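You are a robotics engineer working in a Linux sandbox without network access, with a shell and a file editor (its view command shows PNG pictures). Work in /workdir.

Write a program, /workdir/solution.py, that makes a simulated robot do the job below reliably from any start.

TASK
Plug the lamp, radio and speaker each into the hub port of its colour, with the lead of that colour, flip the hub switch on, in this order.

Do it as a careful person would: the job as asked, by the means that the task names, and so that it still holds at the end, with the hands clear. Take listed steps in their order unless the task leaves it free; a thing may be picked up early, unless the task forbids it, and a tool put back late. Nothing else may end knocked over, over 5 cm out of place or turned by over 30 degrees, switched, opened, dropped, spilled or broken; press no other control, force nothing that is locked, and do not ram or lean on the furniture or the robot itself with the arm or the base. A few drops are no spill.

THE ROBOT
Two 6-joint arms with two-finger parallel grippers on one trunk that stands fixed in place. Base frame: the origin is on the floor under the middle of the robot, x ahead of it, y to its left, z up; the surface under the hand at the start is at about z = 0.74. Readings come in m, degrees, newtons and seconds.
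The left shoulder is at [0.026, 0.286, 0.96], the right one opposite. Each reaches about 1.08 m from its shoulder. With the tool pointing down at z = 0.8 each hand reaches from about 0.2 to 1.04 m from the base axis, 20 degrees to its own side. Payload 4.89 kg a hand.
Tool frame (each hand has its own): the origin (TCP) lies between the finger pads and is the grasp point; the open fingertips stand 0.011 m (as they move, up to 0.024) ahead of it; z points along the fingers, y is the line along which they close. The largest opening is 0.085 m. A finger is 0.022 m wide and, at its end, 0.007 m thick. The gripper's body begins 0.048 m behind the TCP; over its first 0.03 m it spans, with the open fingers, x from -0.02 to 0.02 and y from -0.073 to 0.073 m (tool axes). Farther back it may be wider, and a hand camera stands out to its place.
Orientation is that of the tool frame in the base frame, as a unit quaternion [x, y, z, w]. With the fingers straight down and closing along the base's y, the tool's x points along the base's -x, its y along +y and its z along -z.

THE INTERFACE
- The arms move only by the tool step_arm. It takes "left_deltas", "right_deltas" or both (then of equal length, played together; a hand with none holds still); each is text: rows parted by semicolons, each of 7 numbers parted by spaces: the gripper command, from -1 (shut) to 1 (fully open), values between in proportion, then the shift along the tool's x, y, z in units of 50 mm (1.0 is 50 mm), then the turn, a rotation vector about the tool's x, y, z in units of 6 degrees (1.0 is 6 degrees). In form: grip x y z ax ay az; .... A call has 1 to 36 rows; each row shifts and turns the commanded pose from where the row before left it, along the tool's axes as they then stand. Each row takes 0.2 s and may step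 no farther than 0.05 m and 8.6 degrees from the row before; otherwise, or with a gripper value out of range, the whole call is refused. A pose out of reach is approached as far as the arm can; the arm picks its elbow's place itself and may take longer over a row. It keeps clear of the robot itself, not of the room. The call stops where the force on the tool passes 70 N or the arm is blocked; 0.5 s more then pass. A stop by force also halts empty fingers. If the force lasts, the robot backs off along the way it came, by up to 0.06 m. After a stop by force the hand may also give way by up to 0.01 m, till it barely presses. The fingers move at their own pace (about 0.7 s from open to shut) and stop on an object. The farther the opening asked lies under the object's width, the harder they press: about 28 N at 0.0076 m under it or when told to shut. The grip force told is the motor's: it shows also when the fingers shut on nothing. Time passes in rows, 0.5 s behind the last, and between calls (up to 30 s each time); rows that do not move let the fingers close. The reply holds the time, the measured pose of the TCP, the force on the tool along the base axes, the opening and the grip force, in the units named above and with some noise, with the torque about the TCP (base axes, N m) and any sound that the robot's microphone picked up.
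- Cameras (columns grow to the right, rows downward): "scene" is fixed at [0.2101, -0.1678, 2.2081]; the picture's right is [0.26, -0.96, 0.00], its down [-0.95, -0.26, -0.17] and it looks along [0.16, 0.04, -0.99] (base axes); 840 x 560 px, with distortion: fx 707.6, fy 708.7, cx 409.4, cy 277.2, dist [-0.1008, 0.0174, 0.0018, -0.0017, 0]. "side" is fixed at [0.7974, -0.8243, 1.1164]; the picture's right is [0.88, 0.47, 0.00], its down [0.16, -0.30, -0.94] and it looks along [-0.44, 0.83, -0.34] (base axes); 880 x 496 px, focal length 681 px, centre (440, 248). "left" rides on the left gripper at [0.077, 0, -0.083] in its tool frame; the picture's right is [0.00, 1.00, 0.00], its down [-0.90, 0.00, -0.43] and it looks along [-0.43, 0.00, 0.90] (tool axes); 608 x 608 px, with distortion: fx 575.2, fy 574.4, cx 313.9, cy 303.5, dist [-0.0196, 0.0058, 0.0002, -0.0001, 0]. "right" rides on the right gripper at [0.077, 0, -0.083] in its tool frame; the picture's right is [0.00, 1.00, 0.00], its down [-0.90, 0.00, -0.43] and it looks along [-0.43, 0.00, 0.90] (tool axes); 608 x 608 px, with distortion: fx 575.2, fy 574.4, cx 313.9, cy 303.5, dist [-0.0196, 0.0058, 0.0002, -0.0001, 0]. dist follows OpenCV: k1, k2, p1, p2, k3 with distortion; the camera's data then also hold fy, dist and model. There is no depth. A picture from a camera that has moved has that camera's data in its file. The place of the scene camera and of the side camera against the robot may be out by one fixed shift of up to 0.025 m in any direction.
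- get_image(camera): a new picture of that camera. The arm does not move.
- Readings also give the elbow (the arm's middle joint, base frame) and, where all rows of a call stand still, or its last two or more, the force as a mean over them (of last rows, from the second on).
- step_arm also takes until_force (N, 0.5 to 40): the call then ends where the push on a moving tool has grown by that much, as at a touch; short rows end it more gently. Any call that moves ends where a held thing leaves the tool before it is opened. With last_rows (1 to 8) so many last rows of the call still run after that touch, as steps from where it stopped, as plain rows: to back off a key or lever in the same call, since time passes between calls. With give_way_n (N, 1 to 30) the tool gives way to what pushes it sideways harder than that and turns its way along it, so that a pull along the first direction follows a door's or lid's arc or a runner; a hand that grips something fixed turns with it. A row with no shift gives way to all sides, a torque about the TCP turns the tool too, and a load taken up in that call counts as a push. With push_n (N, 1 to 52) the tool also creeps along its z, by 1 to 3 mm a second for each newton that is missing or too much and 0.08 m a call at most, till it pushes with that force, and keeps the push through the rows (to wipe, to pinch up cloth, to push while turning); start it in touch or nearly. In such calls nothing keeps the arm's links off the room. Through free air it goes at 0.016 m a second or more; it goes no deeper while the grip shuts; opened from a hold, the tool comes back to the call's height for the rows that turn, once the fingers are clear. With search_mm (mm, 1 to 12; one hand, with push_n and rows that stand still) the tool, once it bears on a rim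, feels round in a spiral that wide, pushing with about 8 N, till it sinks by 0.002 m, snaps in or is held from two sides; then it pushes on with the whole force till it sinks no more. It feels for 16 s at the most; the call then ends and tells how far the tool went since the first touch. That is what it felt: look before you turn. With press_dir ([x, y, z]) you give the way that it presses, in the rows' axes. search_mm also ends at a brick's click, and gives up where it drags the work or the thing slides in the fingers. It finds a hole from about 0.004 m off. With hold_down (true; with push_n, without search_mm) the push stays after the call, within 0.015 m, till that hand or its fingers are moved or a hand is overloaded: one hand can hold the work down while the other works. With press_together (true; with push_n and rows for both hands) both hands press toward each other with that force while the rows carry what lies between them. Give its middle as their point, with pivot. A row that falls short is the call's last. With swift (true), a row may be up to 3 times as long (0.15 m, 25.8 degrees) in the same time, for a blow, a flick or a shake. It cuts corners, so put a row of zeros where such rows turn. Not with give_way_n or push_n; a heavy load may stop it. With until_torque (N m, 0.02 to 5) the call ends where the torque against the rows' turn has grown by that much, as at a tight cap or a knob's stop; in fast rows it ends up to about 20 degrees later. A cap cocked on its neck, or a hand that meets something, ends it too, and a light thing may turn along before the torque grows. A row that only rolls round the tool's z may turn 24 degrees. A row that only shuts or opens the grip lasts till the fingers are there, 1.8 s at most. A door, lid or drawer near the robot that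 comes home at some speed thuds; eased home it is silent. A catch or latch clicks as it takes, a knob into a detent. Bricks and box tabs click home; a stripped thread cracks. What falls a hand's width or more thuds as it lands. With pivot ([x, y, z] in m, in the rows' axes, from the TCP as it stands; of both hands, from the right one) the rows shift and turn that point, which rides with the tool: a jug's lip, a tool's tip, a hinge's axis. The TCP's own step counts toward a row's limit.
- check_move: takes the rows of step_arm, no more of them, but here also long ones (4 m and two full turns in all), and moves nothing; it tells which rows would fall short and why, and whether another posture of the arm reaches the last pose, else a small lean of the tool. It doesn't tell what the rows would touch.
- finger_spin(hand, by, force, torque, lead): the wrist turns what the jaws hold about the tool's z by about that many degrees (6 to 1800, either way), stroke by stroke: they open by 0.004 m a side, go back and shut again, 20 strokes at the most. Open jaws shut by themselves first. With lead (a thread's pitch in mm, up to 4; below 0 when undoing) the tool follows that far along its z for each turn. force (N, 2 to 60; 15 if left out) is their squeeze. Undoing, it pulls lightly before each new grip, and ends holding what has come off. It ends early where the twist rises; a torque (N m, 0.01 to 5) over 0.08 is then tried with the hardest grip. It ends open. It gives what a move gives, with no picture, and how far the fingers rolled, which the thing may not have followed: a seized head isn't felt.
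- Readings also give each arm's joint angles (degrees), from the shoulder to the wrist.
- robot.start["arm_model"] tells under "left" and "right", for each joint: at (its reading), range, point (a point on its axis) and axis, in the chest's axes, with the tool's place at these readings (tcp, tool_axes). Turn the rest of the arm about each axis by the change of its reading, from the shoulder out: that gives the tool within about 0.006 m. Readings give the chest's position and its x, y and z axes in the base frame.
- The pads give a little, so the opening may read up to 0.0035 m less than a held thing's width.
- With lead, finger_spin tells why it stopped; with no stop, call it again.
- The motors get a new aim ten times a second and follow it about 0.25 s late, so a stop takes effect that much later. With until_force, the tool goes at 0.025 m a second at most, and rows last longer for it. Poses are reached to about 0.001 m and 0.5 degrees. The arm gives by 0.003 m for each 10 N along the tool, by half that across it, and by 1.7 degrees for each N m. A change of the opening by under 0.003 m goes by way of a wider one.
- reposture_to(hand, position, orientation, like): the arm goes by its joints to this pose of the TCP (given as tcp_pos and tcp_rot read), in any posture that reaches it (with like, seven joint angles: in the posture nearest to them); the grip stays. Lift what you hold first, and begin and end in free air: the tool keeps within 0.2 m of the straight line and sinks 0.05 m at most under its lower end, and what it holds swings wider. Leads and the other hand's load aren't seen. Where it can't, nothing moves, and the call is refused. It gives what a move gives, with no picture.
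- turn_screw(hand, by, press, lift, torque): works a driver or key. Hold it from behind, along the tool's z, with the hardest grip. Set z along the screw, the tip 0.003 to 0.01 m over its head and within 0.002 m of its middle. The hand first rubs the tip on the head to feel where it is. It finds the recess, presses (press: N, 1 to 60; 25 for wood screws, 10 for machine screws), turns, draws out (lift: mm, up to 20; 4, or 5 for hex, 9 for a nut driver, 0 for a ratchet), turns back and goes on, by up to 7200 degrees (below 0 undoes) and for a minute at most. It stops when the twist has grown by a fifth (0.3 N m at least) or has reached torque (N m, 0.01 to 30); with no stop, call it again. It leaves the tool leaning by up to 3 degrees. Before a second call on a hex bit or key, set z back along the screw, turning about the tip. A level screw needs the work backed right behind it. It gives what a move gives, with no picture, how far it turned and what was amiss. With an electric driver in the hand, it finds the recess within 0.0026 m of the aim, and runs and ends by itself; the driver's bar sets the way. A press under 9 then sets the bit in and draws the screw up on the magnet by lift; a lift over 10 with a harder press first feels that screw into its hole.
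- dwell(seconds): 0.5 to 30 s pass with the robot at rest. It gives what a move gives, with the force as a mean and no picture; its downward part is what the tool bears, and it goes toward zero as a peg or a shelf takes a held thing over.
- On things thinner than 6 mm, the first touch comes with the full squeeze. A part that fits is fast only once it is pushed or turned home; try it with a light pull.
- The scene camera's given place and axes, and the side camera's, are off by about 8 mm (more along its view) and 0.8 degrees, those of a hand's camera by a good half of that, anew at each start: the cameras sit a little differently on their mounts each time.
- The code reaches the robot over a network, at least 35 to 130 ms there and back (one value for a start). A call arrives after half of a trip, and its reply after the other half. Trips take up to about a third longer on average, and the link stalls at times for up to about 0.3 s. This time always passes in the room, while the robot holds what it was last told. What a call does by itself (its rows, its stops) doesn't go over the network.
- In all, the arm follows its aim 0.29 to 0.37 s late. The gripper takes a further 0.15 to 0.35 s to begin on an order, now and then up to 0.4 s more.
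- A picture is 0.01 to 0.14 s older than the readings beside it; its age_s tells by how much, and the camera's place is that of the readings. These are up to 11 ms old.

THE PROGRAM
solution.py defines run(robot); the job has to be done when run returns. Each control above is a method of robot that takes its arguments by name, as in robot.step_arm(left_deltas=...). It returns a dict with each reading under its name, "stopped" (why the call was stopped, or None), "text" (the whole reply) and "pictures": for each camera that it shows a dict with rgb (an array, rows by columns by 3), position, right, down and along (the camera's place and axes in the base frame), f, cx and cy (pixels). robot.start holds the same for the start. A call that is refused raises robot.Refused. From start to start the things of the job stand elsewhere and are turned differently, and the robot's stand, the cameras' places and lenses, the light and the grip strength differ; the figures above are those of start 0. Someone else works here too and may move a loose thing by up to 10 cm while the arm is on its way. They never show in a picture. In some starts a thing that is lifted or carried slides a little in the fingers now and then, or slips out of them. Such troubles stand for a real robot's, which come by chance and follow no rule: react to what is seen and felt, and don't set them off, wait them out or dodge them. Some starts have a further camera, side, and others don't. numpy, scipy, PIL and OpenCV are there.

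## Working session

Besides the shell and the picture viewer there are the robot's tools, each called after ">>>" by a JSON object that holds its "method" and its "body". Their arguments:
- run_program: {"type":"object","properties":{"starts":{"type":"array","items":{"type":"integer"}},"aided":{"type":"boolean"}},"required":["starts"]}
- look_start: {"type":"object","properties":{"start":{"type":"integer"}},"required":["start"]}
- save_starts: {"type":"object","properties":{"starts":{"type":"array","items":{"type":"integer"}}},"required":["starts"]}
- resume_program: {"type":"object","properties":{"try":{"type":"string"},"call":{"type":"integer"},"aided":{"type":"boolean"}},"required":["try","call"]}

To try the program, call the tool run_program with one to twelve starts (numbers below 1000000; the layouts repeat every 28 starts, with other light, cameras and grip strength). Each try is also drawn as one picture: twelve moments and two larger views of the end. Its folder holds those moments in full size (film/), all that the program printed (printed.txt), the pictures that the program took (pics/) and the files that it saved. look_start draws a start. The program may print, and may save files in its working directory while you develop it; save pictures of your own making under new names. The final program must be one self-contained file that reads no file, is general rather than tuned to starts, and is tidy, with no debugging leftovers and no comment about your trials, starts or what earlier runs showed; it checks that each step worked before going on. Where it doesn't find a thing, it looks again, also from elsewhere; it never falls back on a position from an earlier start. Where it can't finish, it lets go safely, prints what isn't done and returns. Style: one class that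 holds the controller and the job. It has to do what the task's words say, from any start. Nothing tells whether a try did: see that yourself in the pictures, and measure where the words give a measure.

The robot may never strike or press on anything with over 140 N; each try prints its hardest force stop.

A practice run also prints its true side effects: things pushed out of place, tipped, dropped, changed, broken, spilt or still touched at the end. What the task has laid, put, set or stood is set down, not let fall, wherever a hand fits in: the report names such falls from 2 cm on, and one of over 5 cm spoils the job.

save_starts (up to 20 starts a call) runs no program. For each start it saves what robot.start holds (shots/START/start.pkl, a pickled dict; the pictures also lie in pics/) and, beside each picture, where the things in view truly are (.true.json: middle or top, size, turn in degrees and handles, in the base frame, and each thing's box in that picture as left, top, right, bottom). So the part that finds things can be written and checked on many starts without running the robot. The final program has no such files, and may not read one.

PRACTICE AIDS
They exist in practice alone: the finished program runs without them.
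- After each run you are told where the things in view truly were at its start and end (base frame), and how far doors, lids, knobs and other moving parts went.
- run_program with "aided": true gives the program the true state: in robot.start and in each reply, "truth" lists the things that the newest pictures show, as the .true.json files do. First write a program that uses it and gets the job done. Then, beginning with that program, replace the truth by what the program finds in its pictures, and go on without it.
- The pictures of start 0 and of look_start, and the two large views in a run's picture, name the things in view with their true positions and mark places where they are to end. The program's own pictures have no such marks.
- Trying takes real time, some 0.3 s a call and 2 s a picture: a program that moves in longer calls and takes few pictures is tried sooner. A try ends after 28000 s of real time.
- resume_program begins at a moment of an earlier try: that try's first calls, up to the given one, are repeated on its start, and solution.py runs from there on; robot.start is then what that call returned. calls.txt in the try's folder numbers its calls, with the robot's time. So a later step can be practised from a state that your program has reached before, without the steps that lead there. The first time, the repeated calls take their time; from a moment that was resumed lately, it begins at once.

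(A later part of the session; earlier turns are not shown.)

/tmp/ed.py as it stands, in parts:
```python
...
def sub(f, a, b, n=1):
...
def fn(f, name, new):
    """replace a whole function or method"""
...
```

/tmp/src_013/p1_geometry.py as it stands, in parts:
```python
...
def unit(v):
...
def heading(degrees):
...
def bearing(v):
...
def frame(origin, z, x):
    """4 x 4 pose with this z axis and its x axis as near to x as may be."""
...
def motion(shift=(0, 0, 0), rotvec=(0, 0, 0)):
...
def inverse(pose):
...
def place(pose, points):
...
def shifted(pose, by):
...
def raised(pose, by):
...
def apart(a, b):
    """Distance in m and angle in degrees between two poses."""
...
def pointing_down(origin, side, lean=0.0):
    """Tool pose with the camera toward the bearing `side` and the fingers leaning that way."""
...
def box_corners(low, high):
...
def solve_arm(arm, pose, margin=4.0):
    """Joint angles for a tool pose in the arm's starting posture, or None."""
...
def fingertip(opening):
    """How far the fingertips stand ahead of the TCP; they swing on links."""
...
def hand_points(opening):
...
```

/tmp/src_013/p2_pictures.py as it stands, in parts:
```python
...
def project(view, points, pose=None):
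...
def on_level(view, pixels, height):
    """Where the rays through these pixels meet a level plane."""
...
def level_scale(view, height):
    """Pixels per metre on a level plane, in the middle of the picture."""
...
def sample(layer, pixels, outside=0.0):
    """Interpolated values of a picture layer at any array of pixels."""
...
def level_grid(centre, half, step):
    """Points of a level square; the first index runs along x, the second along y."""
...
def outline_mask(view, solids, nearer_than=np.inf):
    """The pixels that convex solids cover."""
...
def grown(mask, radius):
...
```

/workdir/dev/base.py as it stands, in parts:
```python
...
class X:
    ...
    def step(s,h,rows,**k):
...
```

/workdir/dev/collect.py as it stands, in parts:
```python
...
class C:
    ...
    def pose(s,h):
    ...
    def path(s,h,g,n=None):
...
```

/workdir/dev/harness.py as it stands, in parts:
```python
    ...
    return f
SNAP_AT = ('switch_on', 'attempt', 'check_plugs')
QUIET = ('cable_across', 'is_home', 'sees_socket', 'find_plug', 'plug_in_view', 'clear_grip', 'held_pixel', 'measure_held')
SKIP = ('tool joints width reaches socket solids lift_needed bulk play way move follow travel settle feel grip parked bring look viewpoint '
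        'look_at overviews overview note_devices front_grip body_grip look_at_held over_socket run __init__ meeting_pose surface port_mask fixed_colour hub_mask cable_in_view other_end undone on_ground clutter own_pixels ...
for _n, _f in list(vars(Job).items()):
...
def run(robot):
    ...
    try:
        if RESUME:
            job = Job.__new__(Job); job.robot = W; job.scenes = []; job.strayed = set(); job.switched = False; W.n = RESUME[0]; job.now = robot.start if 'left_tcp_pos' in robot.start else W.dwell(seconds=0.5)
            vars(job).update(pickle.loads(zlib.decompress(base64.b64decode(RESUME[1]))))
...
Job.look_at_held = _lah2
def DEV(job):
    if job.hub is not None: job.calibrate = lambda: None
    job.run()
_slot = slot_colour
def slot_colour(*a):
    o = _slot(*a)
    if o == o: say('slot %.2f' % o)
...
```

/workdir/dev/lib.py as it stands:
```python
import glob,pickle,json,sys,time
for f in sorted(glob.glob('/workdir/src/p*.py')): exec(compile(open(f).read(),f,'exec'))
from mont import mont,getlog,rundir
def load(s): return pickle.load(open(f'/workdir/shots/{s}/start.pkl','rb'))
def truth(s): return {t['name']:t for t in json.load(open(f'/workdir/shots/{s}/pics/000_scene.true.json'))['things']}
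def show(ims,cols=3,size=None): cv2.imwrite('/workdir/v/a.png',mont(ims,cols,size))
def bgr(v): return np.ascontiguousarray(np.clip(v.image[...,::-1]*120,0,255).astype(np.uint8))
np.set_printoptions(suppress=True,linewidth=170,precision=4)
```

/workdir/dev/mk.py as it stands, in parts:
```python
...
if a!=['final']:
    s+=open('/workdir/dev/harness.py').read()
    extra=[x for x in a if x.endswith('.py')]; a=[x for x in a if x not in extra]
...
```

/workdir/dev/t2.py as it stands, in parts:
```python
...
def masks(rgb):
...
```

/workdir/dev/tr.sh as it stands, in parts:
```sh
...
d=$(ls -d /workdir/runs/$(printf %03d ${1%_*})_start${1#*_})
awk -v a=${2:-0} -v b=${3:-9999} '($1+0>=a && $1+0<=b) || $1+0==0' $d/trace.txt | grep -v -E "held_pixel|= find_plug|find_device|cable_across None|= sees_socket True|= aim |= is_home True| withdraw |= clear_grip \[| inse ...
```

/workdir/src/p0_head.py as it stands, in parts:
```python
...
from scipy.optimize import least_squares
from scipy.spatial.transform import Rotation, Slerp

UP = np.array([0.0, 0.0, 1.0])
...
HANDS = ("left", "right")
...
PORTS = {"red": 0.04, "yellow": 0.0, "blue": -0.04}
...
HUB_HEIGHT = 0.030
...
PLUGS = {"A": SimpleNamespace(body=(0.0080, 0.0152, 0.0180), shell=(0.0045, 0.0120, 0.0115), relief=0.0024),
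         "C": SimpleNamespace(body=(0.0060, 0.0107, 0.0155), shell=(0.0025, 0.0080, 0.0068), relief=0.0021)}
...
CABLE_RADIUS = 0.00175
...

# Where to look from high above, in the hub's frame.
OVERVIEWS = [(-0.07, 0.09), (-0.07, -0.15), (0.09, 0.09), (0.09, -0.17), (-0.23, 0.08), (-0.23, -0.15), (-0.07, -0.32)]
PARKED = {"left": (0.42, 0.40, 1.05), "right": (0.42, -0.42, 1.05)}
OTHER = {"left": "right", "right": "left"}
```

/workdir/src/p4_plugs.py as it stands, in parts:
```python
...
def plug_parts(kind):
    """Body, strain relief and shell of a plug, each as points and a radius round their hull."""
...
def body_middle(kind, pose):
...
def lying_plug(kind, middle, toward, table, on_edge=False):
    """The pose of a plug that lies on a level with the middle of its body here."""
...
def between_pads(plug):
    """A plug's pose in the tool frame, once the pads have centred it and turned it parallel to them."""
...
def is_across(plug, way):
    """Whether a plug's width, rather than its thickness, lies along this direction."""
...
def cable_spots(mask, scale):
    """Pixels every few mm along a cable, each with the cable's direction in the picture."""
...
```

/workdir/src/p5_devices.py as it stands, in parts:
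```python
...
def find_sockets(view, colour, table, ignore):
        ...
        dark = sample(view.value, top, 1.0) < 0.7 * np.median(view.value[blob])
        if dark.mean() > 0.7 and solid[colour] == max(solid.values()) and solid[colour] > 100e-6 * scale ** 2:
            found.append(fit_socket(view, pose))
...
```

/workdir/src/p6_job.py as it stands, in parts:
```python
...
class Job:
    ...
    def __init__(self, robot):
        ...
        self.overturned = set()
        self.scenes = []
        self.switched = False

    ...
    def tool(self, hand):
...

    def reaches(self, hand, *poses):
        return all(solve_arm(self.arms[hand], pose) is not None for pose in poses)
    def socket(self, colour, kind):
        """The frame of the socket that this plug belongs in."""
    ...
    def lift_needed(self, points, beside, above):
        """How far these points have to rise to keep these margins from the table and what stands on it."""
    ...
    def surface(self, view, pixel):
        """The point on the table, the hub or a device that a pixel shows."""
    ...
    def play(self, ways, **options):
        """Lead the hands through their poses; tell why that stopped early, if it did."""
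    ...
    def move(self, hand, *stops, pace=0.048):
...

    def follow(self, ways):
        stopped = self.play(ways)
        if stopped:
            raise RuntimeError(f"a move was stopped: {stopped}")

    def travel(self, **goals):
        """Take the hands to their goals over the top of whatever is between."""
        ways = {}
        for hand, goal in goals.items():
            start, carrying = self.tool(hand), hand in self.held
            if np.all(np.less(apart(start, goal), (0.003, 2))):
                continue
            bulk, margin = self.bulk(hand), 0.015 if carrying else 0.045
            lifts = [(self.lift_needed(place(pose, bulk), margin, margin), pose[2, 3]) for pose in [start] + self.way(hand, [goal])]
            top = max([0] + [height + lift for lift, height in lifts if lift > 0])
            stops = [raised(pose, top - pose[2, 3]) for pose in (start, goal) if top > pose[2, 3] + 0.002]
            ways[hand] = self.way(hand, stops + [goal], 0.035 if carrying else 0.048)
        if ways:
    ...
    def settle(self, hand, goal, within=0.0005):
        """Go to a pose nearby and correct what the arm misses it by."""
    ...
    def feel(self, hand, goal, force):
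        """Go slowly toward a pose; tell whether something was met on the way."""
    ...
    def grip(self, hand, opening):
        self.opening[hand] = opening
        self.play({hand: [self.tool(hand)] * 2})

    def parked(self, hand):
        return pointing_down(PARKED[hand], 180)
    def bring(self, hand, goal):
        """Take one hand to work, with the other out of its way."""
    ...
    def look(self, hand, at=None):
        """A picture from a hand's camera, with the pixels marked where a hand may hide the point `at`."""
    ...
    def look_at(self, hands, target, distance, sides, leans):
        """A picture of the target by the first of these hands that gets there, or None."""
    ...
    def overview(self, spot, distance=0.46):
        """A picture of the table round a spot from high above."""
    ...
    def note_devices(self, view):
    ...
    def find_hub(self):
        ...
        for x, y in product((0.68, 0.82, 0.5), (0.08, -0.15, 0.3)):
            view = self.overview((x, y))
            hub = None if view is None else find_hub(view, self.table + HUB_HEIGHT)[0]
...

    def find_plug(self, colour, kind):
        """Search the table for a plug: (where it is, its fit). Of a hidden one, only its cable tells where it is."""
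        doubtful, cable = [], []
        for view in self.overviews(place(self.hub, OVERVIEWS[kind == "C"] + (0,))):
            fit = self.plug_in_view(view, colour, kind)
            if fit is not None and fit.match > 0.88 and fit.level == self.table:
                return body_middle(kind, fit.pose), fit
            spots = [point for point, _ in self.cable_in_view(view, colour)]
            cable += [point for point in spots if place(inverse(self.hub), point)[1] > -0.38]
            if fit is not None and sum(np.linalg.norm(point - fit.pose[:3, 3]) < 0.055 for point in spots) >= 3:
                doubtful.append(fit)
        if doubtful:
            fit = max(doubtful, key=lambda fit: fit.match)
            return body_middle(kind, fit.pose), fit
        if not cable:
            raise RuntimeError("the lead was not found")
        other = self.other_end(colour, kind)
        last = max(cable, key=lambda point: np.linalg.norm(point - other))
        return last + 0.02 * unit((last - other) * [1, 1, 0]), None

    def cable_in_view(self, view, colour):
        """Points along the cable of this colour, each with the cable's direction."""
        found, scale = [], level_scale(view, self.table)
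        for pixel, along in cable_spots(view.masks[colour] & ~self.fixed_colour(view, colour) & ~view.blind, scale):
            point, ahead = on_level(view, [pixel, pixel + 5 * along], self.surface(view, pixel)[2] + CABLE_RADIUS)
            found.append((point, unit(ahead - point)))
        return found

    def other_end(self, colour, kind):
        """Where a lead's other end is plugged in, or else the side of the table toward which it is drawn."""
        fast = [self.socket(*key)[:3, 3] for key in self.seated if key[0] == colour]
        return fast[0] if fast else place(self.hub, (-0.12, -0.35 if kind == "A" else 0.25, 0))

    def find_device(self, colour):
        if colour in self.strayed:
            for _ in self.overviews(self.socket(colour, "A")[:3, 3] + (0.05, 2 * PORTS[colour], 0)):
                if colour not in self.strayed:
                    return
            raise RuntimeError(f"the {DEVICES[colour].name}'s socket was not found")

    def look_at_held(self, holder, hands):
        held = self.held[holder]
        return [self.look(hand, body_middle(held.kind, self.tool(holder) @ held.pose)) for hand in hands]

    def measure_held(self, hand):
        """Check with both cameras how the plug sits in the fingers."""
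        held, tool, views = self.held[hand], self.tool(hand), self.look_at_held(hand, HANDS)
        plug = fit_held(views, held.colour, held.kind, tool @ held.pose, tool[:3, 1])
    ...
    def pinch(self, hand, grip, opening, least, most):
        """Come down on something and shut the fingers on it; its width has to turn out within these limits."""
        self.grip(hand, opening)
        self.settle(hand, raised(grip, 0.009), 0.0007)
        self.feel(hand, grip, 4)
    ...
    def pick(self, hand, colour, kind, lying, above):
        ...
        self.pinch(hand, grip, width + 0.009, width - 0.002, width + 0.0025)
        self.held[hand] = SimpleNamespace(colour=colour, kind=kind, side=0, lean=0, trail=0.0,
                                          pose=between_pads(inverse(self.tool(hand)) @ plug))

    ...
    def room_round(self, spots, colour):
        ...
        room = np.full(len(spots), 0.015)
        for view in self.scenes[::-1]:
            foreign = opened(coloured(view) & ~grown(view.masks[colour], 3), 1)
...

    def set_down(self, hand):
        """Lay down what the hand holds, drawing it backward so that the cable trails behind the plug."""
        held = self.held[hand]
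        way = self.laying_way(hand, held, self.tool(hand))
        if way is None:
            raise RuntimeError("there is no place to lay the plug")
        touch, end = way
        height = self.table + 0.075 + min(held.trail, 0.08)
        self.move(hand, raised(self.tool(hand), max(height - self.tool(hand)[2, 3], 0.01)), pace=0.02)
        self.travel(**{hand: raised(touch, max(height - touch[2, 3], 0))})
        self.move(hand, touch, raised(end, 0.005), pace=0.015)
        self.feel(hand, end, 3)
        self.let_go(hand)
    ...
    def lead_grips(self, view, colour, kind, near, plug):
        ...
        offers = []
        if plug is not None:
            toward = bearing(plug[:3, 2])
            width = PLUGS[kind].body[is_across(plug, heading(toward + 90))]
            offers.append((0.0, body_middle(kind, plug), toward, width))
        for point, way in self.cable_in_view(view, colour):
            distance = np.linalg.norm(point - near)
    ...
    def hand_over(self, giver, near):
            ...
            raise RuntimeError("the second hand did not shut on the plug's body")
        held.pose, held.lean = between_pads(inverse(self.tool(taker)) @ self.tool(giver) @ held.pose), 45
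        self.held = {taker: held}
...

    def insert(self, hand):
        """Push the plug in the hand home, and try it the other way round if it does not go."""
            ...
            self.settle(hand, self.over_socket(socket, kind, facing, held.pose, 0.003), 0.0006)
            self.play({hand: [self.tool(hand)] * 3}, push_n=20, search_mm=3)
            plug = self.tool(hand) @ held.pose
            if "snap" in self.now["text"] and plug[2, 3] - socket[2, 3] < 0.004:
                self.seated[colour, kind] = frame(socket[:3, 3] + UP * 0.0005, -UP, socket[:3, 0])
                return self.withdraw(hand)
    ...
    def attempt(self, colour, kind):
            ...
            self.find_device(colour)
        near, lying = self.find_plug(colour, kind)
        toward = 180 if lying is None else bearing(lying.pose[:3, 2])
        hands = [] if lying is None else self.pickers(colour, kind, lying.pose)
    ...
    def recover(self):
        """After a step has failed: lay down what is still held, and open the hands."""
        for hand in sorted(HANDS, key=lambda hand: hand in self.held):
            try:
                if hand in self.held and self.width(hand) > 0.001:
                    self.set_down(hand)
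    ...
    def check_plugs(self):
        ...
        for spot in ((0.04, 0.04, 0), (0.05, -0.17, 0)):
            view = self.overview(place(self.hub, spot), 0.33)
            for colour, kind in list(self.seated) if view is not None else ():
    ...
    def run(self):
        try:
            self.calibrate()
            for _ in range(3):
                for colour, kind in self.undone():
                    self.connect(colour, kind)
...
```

View /workdir/v/a.png

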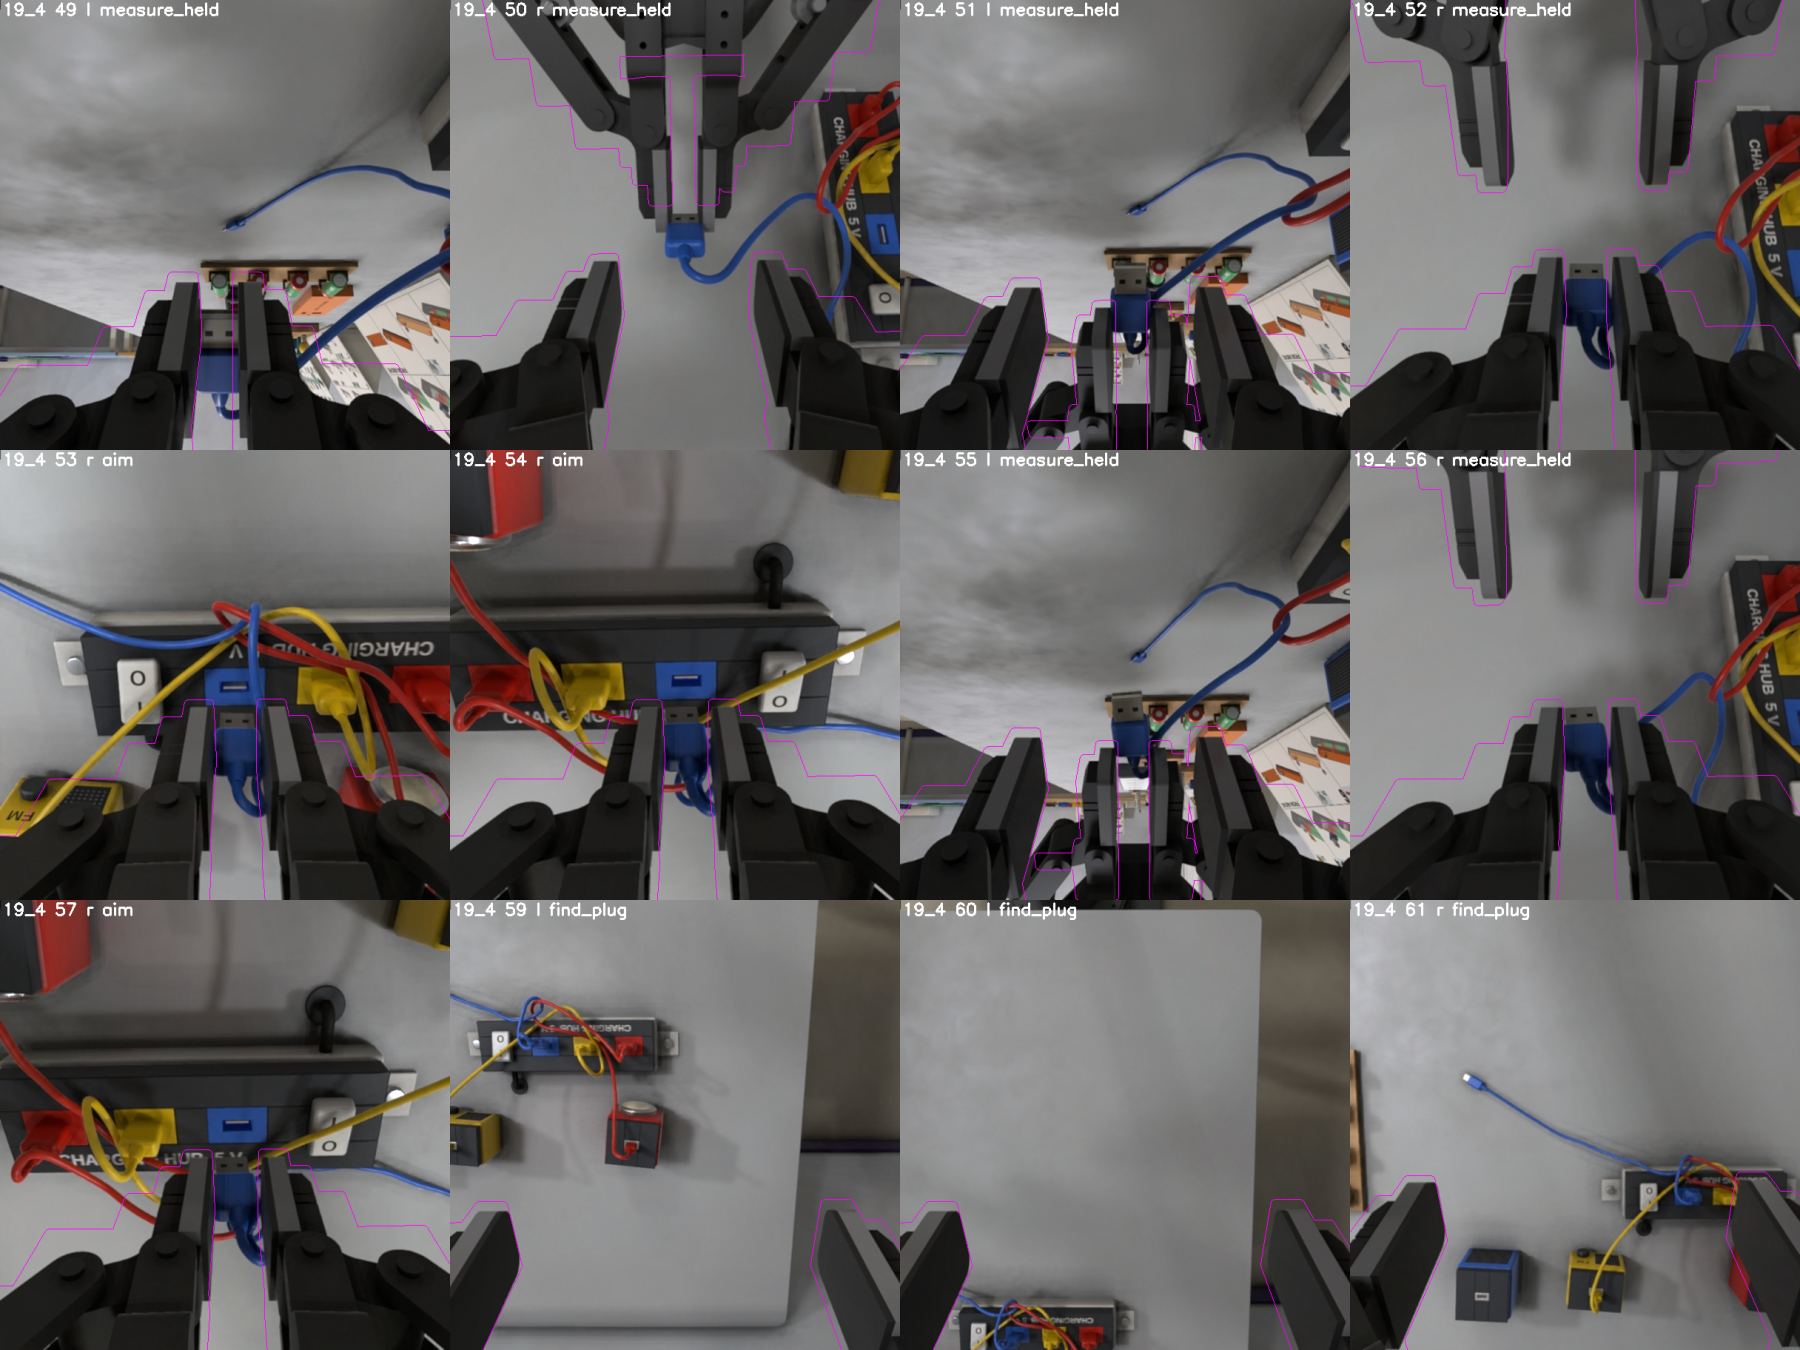

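```bash
cd /workdir && cp -r src /workdir/dev/src_v1 && python3 - <<'E'
import sys; sys.path.insert(0,'dev')
from ed import *
J='p6_job.py'
sub('p0_head.py','''# Where to look from high above, in the hub's frame.
OVERVIEWS = [(-0.07, 0.09), (-0.07, -0.15), (0.09, 0.09), (0.09, -0.17), (-0.23, 0.08), (-0.23, -0.15), (-0.07, -0.32)]
PARKED = {"left": (0.42, 0.40, 1.05), "right": (0.42, -0.42, 1.05)}
''','''# In the hub's frame: where to look from high above, and where the leads are laid out side by side.
OVERVIEWS = [(-0.07, 0.09), (-0.07, -0.15), (0.09, 0.09), (0.09, -0.17), (-0.23, 0.08), (-0.23, -0.15), (-0.07, -0.32)]
LANES = {"red": -0.13, "yellow": -0.205, "blue": -0.28}
LANE_ENDS = {"A": 0.11, "C": -0.245}
LEAD_LENGTH = 0.355
# The way of a hand that lays a hanging lead down: how far before and above its end, in lengths of the lead.
LAYING_ARC = [(1.0, 1.25), (1.0, 1.02), (0.75, 0.85), (0.42, 0.58), (0.14, 0.28)]

PARKED = {"left": (0.42, 0.46, 1.05), "right": (0.42, -0.46, 1.05)}
''')
sub('p0_head.py','from scipy.spatial.transform','from scipy.spatial.distance import cdist\nfrom scipy.spatial.transform')
sub(J,'''        self.scenes = []
''','''        self.scenes = {}
        self.current = set()
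''')
fn(J,'follow','''
    def follow(self, ways):
        """Play these ways to their end; a stop for a lost plug is passed over if that is still in the fingers."""
        for _ in range(4):
            stopped = self.play(ways)
            if not stopped:
                return
            if not self.false_alarm(stopped):
                break
            passed = {hand: np.argmin([np.dot(apart(self.tool(hand), pose), (1, 0.003)) for pose in way])
                      for hand, way in ways.items()}
            ways = {hand: self.way(hand, way[passed[hand]:]) for hand, way in ways.items()}
        raise RuntimeError(f"a move was stopped: {stopped}")

    def false_alarm(self, stopped):
        return "left the tool" in (stopped or "") and all(self.holding(hand) for hand in self.held)
''')
sub(J,'''    def reaches(self, hand, *poses):''','''    def holding(self, hand):
        return hand in self.held and self.width(hand) > max(0.5 * self.held[hand].width, 0.0007)

    def reaches(self, hand, *poses):''')
sub(J,'''        self.opening[hand] = opening
        self.play({hand: [self.tool(hand)] * 2})
''','''        self.opening[hand] = opening
        if self.play({hand: [self.tool(hand)] * 2}):
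            self.play({hand: [self.tool(hand)] * 2})
''')
fn(J,'overview','''
    def look_down(self, spot, distance=0.46):
        """A picture of the table round a spot from high above, or None."""
        return self.look_at(self.hands_for(spot), np.array([*spot[:2], self.table]), distance, [180], (20, 10, 0, -10))
''')
fn(J,'overviews','''
    def overviews(self, spots):
        """Overviews of these spots in the hub's frame; each is kept until something has been handled."""
        for spot in spots:
            if spot not in self.current:
                view = self.look_down(place(self.hub, (*spot, 0)))
                if view is None:
                    continue
                self.scenes.pop(spot, None)
                self.scenes[spot] = view
                self.current.add(spot)
                self.note_devices(view)
            yield self.scenes[spot]

    def search(self, near):
        """Overviews of the whole table, beginning with the nearest to this spot."""
        return self.overviews(sorted(OVERVIEWS, key=lambda spot: np.hypot(*np.subtract(spot, near))))
''')
sub(J,"view = self.overview((x, y))","view = self.look_down((x, y))")
fn(J,'find_plug','''
    def find_plug(self, colour, kind):
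        """Search the table for a plug: where it is, its fit and the picture. A hidden one is told by its cable."""
        doubtful, cable = [], []
        for view in self.search(OVERVIEWS[kind == "C"]):
            fit = self.plug_in_view(view, colour, kind)
            if fit is not None and fit.match > 0.88 and fit.level == self.table:
                return body_middle(kind, fit.pose), fit, view
            spots = [point for point, _ in self.cable_in_view(view, colour)]
            cable += [(point, view) for point in spots]
            if fit is not None and sum(np.linalg.norm(point - fit.pose[:3, 3]) < 0.055 for point in spots) >= 3:
                doubtful.append((body_middle(kind, fit.pose), fit, view))
        if doubtful:
            return max(doubtful, key=lambda found: found[1].match)
        if not cable:
            raise RuntimeError("the lead was not found")
        other = self.other_end(colour, kind)
        last, view = max(cable, key=lambda found: np.linalg.norm(found[0] - other))
        return last + 0.02 * unit((last - other) * [1, 1, 0]), None, view
''')
fn(J,'cable_in_view','''
    def cable_in_view(self, view, colour):
        """Points along the cable of this colour, each with the cable's direction."""
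        found, scale = [], level_scale(view, self.table)
        for pixel, along in cable_spots(view.masks[colour] & ~self.fixed_colour(view, colour) & ~view.blind, scale):
            point, ahead = on_level(view, [pixel, pixel + 5 * along], self.surface(view, pixel)[2] + CABLE_RADIUS)
            if -0.38 < place(inverse(self.hub), point)[1] < 0.25:
                found.append((point, unit(ahead - point)))
        return found

    def course(self, colour):
        """Points along a cable, in the hub's frame."""
        points = [point for view in self.overviews(OVERVIEWS[:2]) for point, _ in self.cable_in_view(view, colour)]
        return place(inverse(self.hub), np.reshape(points, (-1, 3)))

    def lies_free(self, colour):
        """Whether a lead keeps clear of the other two."""
        others = np.vstack([self.course(name) for name in PORTS if name != colour])
        return np.all(cdist(self.course(colour)[:, :2], others[:, :2]) > 0.012)

    def lies_back(self, colour):
        """Whether a lead lies as far from the hub as its lane."""
        return np.mean(self.course(colour)[:, 0] > LANES[colour] + 0.04) < 0.05

    def loose_ends(self, colour):
        return [kind for kind in PLUGS if (colour, kind) not in self.seated]
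''')
sub(J,"for _ in self.overviews(self.socket(colour, \"A\")[:3, 3] + (0.05, 2 * PORTS[colour], 0)):","for _ in self.search((0.05, 3 * PORTS[colour])):")
sub(J,'''        self.grip(hand, opening)
        self.settle(hand, raised(grip, 0.009), 0.0007)''','''        self.current.clear()
        self.grip(hand, opening)
        self.settle(hand, raised(grip, 0.009), 0.0007)''')
sub(J,'''side=0, lean=0, trail=0.0,
''','''side=0, lean=0, trail=0.0, width=width,
''')
sub(J,"for view in self.scenes[::-1]:","for view in self.scenes.values():")
fn(J,'laying_way','''
    def laying_pose(self, held, spot, toward):
        """The tool pose that lays the held end of a lead on this spot, pointing this way; None if that is taken."""
        end = pointing_down(np.zeros(3), toward + held.side, held.lean)
        end = shifted(end, spot - heading(toward) * (held.trail + 0.006) - (end @ held.pose)[:3, 3])
        points = np.vstack([hand_points(0.012), hand_points(0.03), place(held.pose, plug_parts(held.kind)[2][0])])
        lift = self.lift_needed(place(end, points), 0.01, 0.001)
        return raised(end, lift) if lift < 0.015 else None

    def is_handy(self, colour, kind, spot, toward):
        """Whether a plug that is laid here can be picked up and plugged in, even if it lands a little off."""
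        plug = lying_plug(kind, spot, toward, self.table)
        return all(self.pickers(colour, kind, shifted(plug, (0.025, y, 0))) for y in (-0.025, 0.025))

    def ways_to_spots(self, held, start):
        """Ways to lay down a plug whose lead is fast at its other end, drawing it backward at the last."""
        far_end = self.other_end(held.colour, held.kind)
        spots = place(self.hub, [(x, y, -HUB_HEIGHT) for x, y in
                                 product(np.arange(-0.27, -0.06, 0.015), np.arange(-0.21, 0.15, 0.015))])
        length = np.linalg.norm((spots - far_end)[:, :2], axis=1)
        cost = 0.15 * (np.linalg.norm(spots - start[:3, 3], axis=1) + np.abs(length - 0.18)) + (length > 0.23)
        cost -= np.minimum(self.room_round(spots, held.colour), 0.05)
        height = self.table + 0.075 + min(held.trail, 0.08)
        for spot, twist in product(spots[np.argsort(cost)[:120]], (0, 35, -35, 70, -70)):
            toward = bearing(spot - far_end) + twist
            end = self.laying_pose(held, spot, toward)
            if end is not None and self.is_handy(held.colour, held.kind, spot, toward):
                touch = shifted(end, heading(toward) * (held.trail + 0.015) + UP * (min(held.trail, 0.1) + 0.015))
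                yield [raised(pose, max(height - pose[2, 3], 0.01)) for pose in (start, touch)] + [touch, end]

    def ways_along_lanes(self, held, start):
        """Ways to lift a loose lead until it hangs free, and to lay it along a lane, tail first."""
        along = bearing(self.hub[:3, 1])
        toward, tail = along + 180 * (held.kind == "C"), LEAD_LENGTH - held.trail
        lanes = [place(self.hub, [(x, y + shift, -HUB_HEIGHT) for y in np.linspace(*LANE_ENDS.values(), 25)])
                 for x, shift in product(np.arange(-0.28, -0.09, 0.015), (0, -0.04, -0.08))]
        room = self.room_round(np.vstack(lanes), held.colour).reshape(len(lanes), -1).min(1)
        wanted = place(self.hub, (LANES[held.colour], LANE_ENDS["A"], -HUB_HEIGHT))
        cost = [0.3 * np.linalg.norm(lane[0] - wanted) - min(free, 0.035) + (free < 0) for lane, free in zip(lanes, room)]
        for lane in np.array(lanes)[np.argsort(cost)]:
            end = self.laying_pose(held, lane[0 if held.kind == "A" else -1], toward)
            if end is not None and self.is_handy(held.colour, "A", lane[0], along):
                arc = [shifted(end, (UP * up - heading(toward) * back) * tail) for back, up in LAYING_ARC]
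                touch = shifted(end, heading(toward) * max(held.trail - 0.05, 0) + UP * (held.trail + 0.02))
                for part in (0, 0.3, 0.6):
                    yield [shifted(start, (arc[0] - start)[:3, 3] * (part, part, 1))] + arc + [touch, end]

    def laying_way(self, hand, held, start):
        """Tool poses that lay what is held where it has room and can be picked up again, or None."""
        loose = len(self.loose_ends(held.colour)) == 2
        for way in self.ways_along_lanes(held, start) if loose else self.ways_to_spots(held, start):
            if self.reaches(hand, *way) and min(abs(pose[1, 3] - PARKED[OTHER[hand]][1]) for pose in way[1:]) > 0.22:
                return way
        return None
''')
fn(J,'set_down','''
    def set_down(self, hand):
        way = self.laying_way(hand, self.held[hand], self.tool(hand))
        if way is None:
            raise RuntimeError("there is no place to lay the lead")
        lifted, over, *down, end = way
        self.move(hand, raised(self.tool(hand), 0.01), lifted, pace=0.03)
        self.travel(**{hand: over})
        self.move(hand, *down, raised(end, 0.005), pace=0.02)
        self.feel(hand, end, 3)
        self.let_go(hand)
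''')
fn(J,'lead_grips','''
    def holds(self, colour, kind):
        """Ways to take hold of a lead by this end: by the plug's body, or by the cable at some distance from it."""
        near, lying, view = self.find_plug(colour, kind)
        offers, own = [], grown(view.masks[colour], 3)
        if lying is not None and lying.match > 0.88:
            toward = bearing(lying.pose[:3, 2])
            offers.append((0.0, near, toward, PLUGS[kind].body[is_across(lying.pose, heading(toward + 90))]))
        for point, way in self.cable_in_view(view, colour):
            trail = np.linalg.norm(point - near)
            if 0.026 < trail < 0.18:
                offers.append((trail, point, bearing(way * np.sign(way @ (near - point) + 1e-9)), 2 * CABLE_RADIUS))
        for trail, point, toward, width in offers:
            grip = self.on_ground(pointing_down(point + UP * (fingertip(width) - 0.004), toward), width + 0.002)
            if grip is not None:
                cost = trail + 0.005 * (kind == "C") + 3000 * self.clutter(view, grip, width + 0.015, own)
                yield SimpleNamespace(colour=colour, kind=kind, trail=trail, point=point, toward=toward, width=width,
                                      origin=grip[:3, 3], cost=cost, lean=0)

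    def centred(self, hand, held, grip):
        """From just above a grip, check that the lead is still there, and shift the grip onto its middle."""
        view = self.look(hand)
        points = level_grid(place(inverse(grip), held.point), 0.012, 0.0005)[16:-16]
        filled = sample(view.masks[held.colour] & ~view.blind, project(view, place(grip, points))) > 0.5
        if filled.sum() * 0.0005 ** 2 < 0.004 * held.width:
            raise RuntimeError("the lead has moved")
        return grip @ motion((0, np.clip(np.median(points[filled][:, 1]), -0.003, 0.003), 0))
''')
fn(J,'relay','''
    def relay(self, colour):
        """Take hold of a lead near a loose end and lay it down in a better place."""
        offers = [hold for kind in self.loose_ends(colour) for hold in self.holds(colour, kind)]
        for held in sorted(offers, key=lambda hold: hold.cost)[:10]:
            for hand, held.side in product(self.hands_for(held.point), (0, 180)):
                grip = pointing_down(held.origin, held.toward + held.side)
                held.pose = inverse(grip) @ frame(held.point, heading(held.toward), UP)
                way = self.laying_way(hand, held, grip) if self.reaches(hand, grip, raised(grip, 0.1)) else None
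                if way and abs(solve_arm(self.arms[hand], grip)[5] - solve_arm(self.arms[hand], way[-1])[5]) < 3.3:
                    self.opening[hand] = 0.045
                    self.bring(hand, raised(grip, 0.05))
                    grip = self.centred(hand, held, grip)
                    self.pinch(hand, grip, held.width + 0.011, 0.0008, held.width + (0.002 if held.trail else 0.01))
                    held.width = self.width(hand)
                    self.held[hand] = held
                    return self.set_down(hand)
        raise RuntimeError("the lead cannot be taken hold of")
''')
sub(J,"held.pose, held.lean = between_pads(inverse(self.tool(taker)) @ self.tool(giver) @ held.pose), 45","held.pose = between_pads(inverse(self.tool(taker)) @ self.tool(giver) @ held.pose)\n        held.lean, held.width = 45, width")
sub(J,'''            self.play({hand: [self.tool(hand)] * 3}, push_n=20, search_mm=3)
            plug = self.tool(hand) @ held.pose
            if "snap" in self.now["text"] and plug[2, 3] - socket[2, 3] < 0.004:
''','''            if self.push(hand) and (self.tool(hand) @ held.pose - socket)[2, 3] < 0.004:
''')
sub(J,'''    def insert(self, hand):''','''    def push(self, hand):
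        """Feel for the socket and push; tell whether the plug was heard to snap home."""
        for _ in range(4):
            stopped = self.play({hand: [self.tool(hand)] * 3}, push_n=20, search_mm=3)
            if "snap" in self.now["text"]:
                return True
            if not self.false_alarm(stopped):
                break
        return False

    def insert(self, hand):''')
sub(J,"near, lying = self.find_plug(colour, kind)\n        toward = 180","near, lying, _ = self.find_plug(colour, kind)\n        toward = 180")
sub(J,'''        if plug is not None:
            near, hands = body_middle(kind, plug), self.pickers(colour, kind, plug)
        if plug is None or not hands or not self.clear_grip(above, colour, kind, plug):
            return self.relay(colour, kind, above, near, plug)
''','''        hands = [] if plug is None else self.pickers(colour, kind, plug)
        if not hands or not self.clear_grip(above, colour, kind, plug):
            return self.relay(colour)
''')
sub(J,'''        for hand in sorted(HANDS, key=lambda hand: hand in self.held):
            try:
                if hand in self.held and self.width(hand) > 0.001:''','''        self.current.clear()
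        for hand in sorted(HANDS, key=lambda hand: hand in self.held):
            try:
                if self.holding(hand):''')
fn(J,'connect','''
    def persist(self, name, tries, is_done, step, *what):
        """Repeat a step until it is done; tell whether that came about."""
        for _ in range(tries):
            try:
                if is_done(*what):
                    return True
                step(*what)
            except RuntimeError as trouble:
                print(f"{name}: {trouble}")
                self.recover()
        return is_done(*what)

    def sort_leads(self):
        """Lay the leads that are needed later out of the way, so that none of them gets looped through another."""
        for colour in ("blue", "yellow"):
            self.persist(f"{colour} lead", 3, self.lies_back, self.relay, colour)

    def connect(self, colour, kind):
        if len(self.loose_ends(colour)) == 2:
            self.persist(f"{colour} lead", 2, self.lies_free, self.relay, colour)
        if not self.persist(f"{colour} USB-{kind} plug", 7, lambda *key: key in self.seated, self.attempt, colour, kind):
            raise RuntimeError(f"the {colour} USB-{kind} plug could not be plugged in")
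''')
sub(J,"view = self.overview(place(self.hub, spot), 0.33)","view = self.look_down(place(self.hub, spot), 0.33)")
sub(J,"            self.calibrate()\n","            self.calibrate()\n            self.sort_leads()\n")
sub('p5_devices.py',"""        if dark.mean() > 0.7 and solid[colour]""","""        slot = outline_mask(view, [place(pose, box_corners((-0.003, -0.005, 0), (0.003, 0.005, 0)))])
        if np.mean(view.masks[colour][slot]) > 0.5:
            continue
        if dark.mean() > 0.7 and solid[colour]""")
s=open('dev/harness.py').read()
s=s.replace("'look_at overviews overview note_devices","'holding false_alarm look_down search course loose_ends laying_pose is_handy ways_to_spots ways_along_lanes holds persist push look_at overviews overview note_devices")
s=s.replace("job.scenes = [];","job.scenes = {}; job.current = set();")
s=s.replace("QUIET = (","QUIET = ('lies_free', 'lies_back', 'centred', ").replace("SNAP_AT = ('switch_on', 'attempt', 'check_plugs')","SNAP_AT = ('switch_on', 'attempt', 'check_plugs', 'sort_leads', 'relay')")
s=s.replace("    if job.hub is not None: job.calibrate = lambda: None\n","    if job.hub is not None: job.calibrate = lambda: None\n    if job.seated: job.sort_leads = lambda: None\n")
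open('dev/harness.py','w').write(s)
open('dev/x_sort.py','w').write('''
def DEV(job):
    if job.hub is None: job.calibrate()
    job.sort_leads()
    job.persist("red lead", 2, job.lies_free, job.relay, "red")
''')
E
python3 dev/mk.py dev/x_sort.py && python3 dev/lint.py; sed -i 's/= find_plug|/= find_plug|= centred|/' dev/tr.sh; grep -n "overview(" src/*.py
```

```text
unused []
lines 1618 long [520, 831, 869, 912, 985, 1020, 1225, 1552, 1610]
```

>>> {"method": "run_program", "body": {"starts": [3,4], "aided": true}}

```text
start 3: the program ran to its end; ended at 125 s after 61 calls; force stops 0; side effects: none; picture: runs/020_start3/film.png
truly, at the start (base frame, m): short red lead middle [0.559, -0.135, 0.742]; red lead usb-a plug middle [0.596, 0.057, 0.744], turned 171.0 degrees; red lead usb-c plug middle [0.525, -0.324, 0.743], turned -10.0 degrees; short yellow lead middle [0.582, -0.029, 0.742]; yellow lead usb-a plug middle [0.573, 0.167, 0.744], turned -177.0 degrees; yellow lead usb-c plug middle [0.59, -0.22, 0.743], turned 3.0 degrees; short blue lead middle [0.496, 0.002, 0.742]; blue lead usb-a plug middle [0.532, 0.194, 0.744], turned 169.0 degrees; blue lead usb-c plug middle [0.461, -0.187, 0.743], turned -11.0 degrees; hub switch middle [0.645, -0.06, 0.772], turned to -12.0 degrees (shut -12.0, open 12.0); red lamp middle [0.708, 0.133, 0.77], turned -96.0 degrees; green cell middle [0.558, -0.41, 0.761], turned 90.0 degrees; green cell middle [0.603, -0.41, 0.761], turned 90.0 degrees; green cell middle [0.513, -0.41, 0.761], turned -90.0 degrees; green cell middle [0.648, -0.41, 0.761], turned -90.0 degrees; cell rest middle [0.58, -0.41, 0.75], turned -90.0 degrees
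truly, at the end (base frame, m): short red lead middle [0.576, -0.138, 0.742]; red lead usb-a plug middle [0.597, 0.055, 0.744], turned 178.0 degrees; red lead usb-c plug middle [0.525, -0.322, 0.743], turned -14.0 degrees; short yellow lead middle [0.45, -0.07, 0.742]; yellow lead usb-a plug middle [0.441, 0.126, 0.744], turned -180.0 degrees; yellow lead usb-c plug middle [0.447, -0.261, 0.743], turned -7.0 degrees; short blue lead middle [0.36, -0.069, 0.742]; blue lead usb-a plug middle [0.365, 0.126, 0.745], turned -180.0 degrees; blue lead usb-c plug middle [0.351, -0.261, 0.743], turned -1.0 degrees; hub switch middle [0.645, -0.06, 0.772], turned to -12.0 degrees (shut -12.0, open 12.0); yellow radio middle [0.615, -0.154, 0.766], turned -96.0 degrees; blue speaker middle [0.729, -0.13, 0.769], turned -80.0 degrees; green cell middle [0.558, -0.41, 0.761], turned 90.0 degrees; green cell middle [0.603, -0.41, 0.761], turned 90.0 degrees; green cell middle [0.513, -0.41, 0.761], turned -90.0 degrees; green cell middle [0.648, -0.41, 0.761], turned -90.0 degrees
truly, parts that move: hub switch turns from -12 (shut) to 12 (open) degrees: -12 at the start, -12 to -12 on the way, -12 at the end

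start 4: the program ran to its end; ended at 291 s after 135 calls; force stops 0; side effects: none; picture: runs/020_start4/film.png
truly, at the start (base frame, m): short red lead middle [0.673, 0.044, 0.743]; red lead usb-a plug middle [0.724, 0.232, 0.744], turned 165.0 degrees; red lead usb-c plug middle [0.623, -0.141, 0.743], turned -12.0 degrees; short yellow lead middle [0.664, 0.026, 0.744]; yellow lead usb-a plug middle [0.653, 0.22, 0.744], turned -175.0 degrees; yellow lead usb-c plug middle [0.698, -0.162, 0.743], turned 11.0 degrees; short blue lead middle [0.666, -0.033, 0.742]; blue lead usb-a plug middle [0.702, 0.152, 0.747], turned -175.0 degrees; blue lead usb-c plug middle [0.619, -0.217, 0.743], turned -12.0 degrees; hub switch middle [0.745, -0.01, 0.772], turned to -12.0 degrees (shut -12.0, open 12.0); green cell middle [0.613, -0.36, 0.761], turned -90.0 degrees; green cell middle [0.658, -0.36, 0.761], turned 90.0 degrees; red lamp middle [0.831, 0.113, 0.77], turned -97.0 degrees; green cell middle [0.703, -0.36, 0.761], turned 90.0 degrees; cell rest middle [0.68, -0.36, 0.75], turned -90.0 degrees; green cell middle [0.748, -0.36, 0.761], turned -90.0 degrees
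truly, at the end (base frame, m): short red lead middle [0.517, -0.028, 0.744]; red lead usb-a plug middle [0.507, 0.161, 0.744], turned 180.0 degrees; red lead usb-c plug middle [0.552, -0.208, 0.747], turned -91.0 degrees; short yellow lead middle [0.647, 0.019, 0.742]; yellow lead usb-a plug middle [0.653, 0.21, 0.744], turned 171.0 degrees; yellow lead usb-c plug middle [0.697, -0.163, 0.743], turned 22.0 degrees; short blue lead middle [0.461, 0.006, 0.748]; blue lead usb-a plug middle [0.467, 0.184, 0.754], turned 179.0 degrees; blue lead usb-c plug middle [0.469, -0.18, 0.746], turned -3.0 degrees; hub switch middle [0.745, -0.01, 0.772], turned to -12.0 degrees (shut -12.0, open 12.0); yellow radio middle [0.834, -0.064, 0.766], turned -95.0 degrees; blue speaker middle [0.839, -0.178, 0.769], turned -93.0 degrees; red lamp middle [0.831, 0.113, 0.77], turned -97.0 degrees; green cell middle [0.658, -0.36, 0.761], turned 90.0 degrees; green cell middle [0.703, -0.36, 0.761], turned 90.0 degrees; green cell middle [0.613, -0.36, 0.761], turned -90.0 degrees
truly, parts that move: hub switch turns from -12 (shut) to 12 (open) degrees: -12 at the start, -12 to -12 on the way, -12 at the end
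yellow lead: the lead has moved
yellow lead: the lead has moved
yellow lead: the lead has moved
```

```bash
cd /workdir && X='truth|piv' dev/tr.sh 20_4 | grep -v piv | head -70; python3 dev/see.py 20_4:8:28 5 360
```

```text
 17 30.2 p8 calib <745.0 69.9 770.0 z0/90.0 x-1> 0.43 8
 17 30.2 p8 sort_leads
 23 44.0 p10 = lies_back False
 23 44.0 p10 relay blue
 32 57.5 p11 shut right 11.2
 32 57.5 p11 set_down right
 43 85.9 p13 = lies_back False
 43 85.9 p13 relay blue
 61 115.9 p19 shut right 10.8
 61 115.9 p19 set_down right
 72 144.3 p21 = lies_back False
 72 144.3 p21 relay blue
 79 156.7 p22 shut left 15.7
 79 156.7 p22 set_down left
 90 185.5 p24 = lies_back False
 90 185.5 p24 = lies_back False
 90 185.5 p24 relay yellow
 92 191.3 p25 X centred the lead has moved
 92 191.3 p25 recover
 98 204.0 p27 = lies_back False
 98 204.0 p27 relay yellow
100 210.7 p28 X centred the lead has moved
100 210.7 p28 recover
107 224.6 p30 = lies_back False
107 224.6 p30 relay yellow
109 231.3 p31 X centred the lead has moved
109 231.3 p31 recover
116 245.3 p33 = lies_back False
116 245.3 p33 = lies_free False
116 245.3 p33 relay red
124 262.7 p34 shut right 6.1
124 262.7 p34 set_down right
135 290.8 p36 = lies_free True
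135 290.8 p36 real 494 s
```

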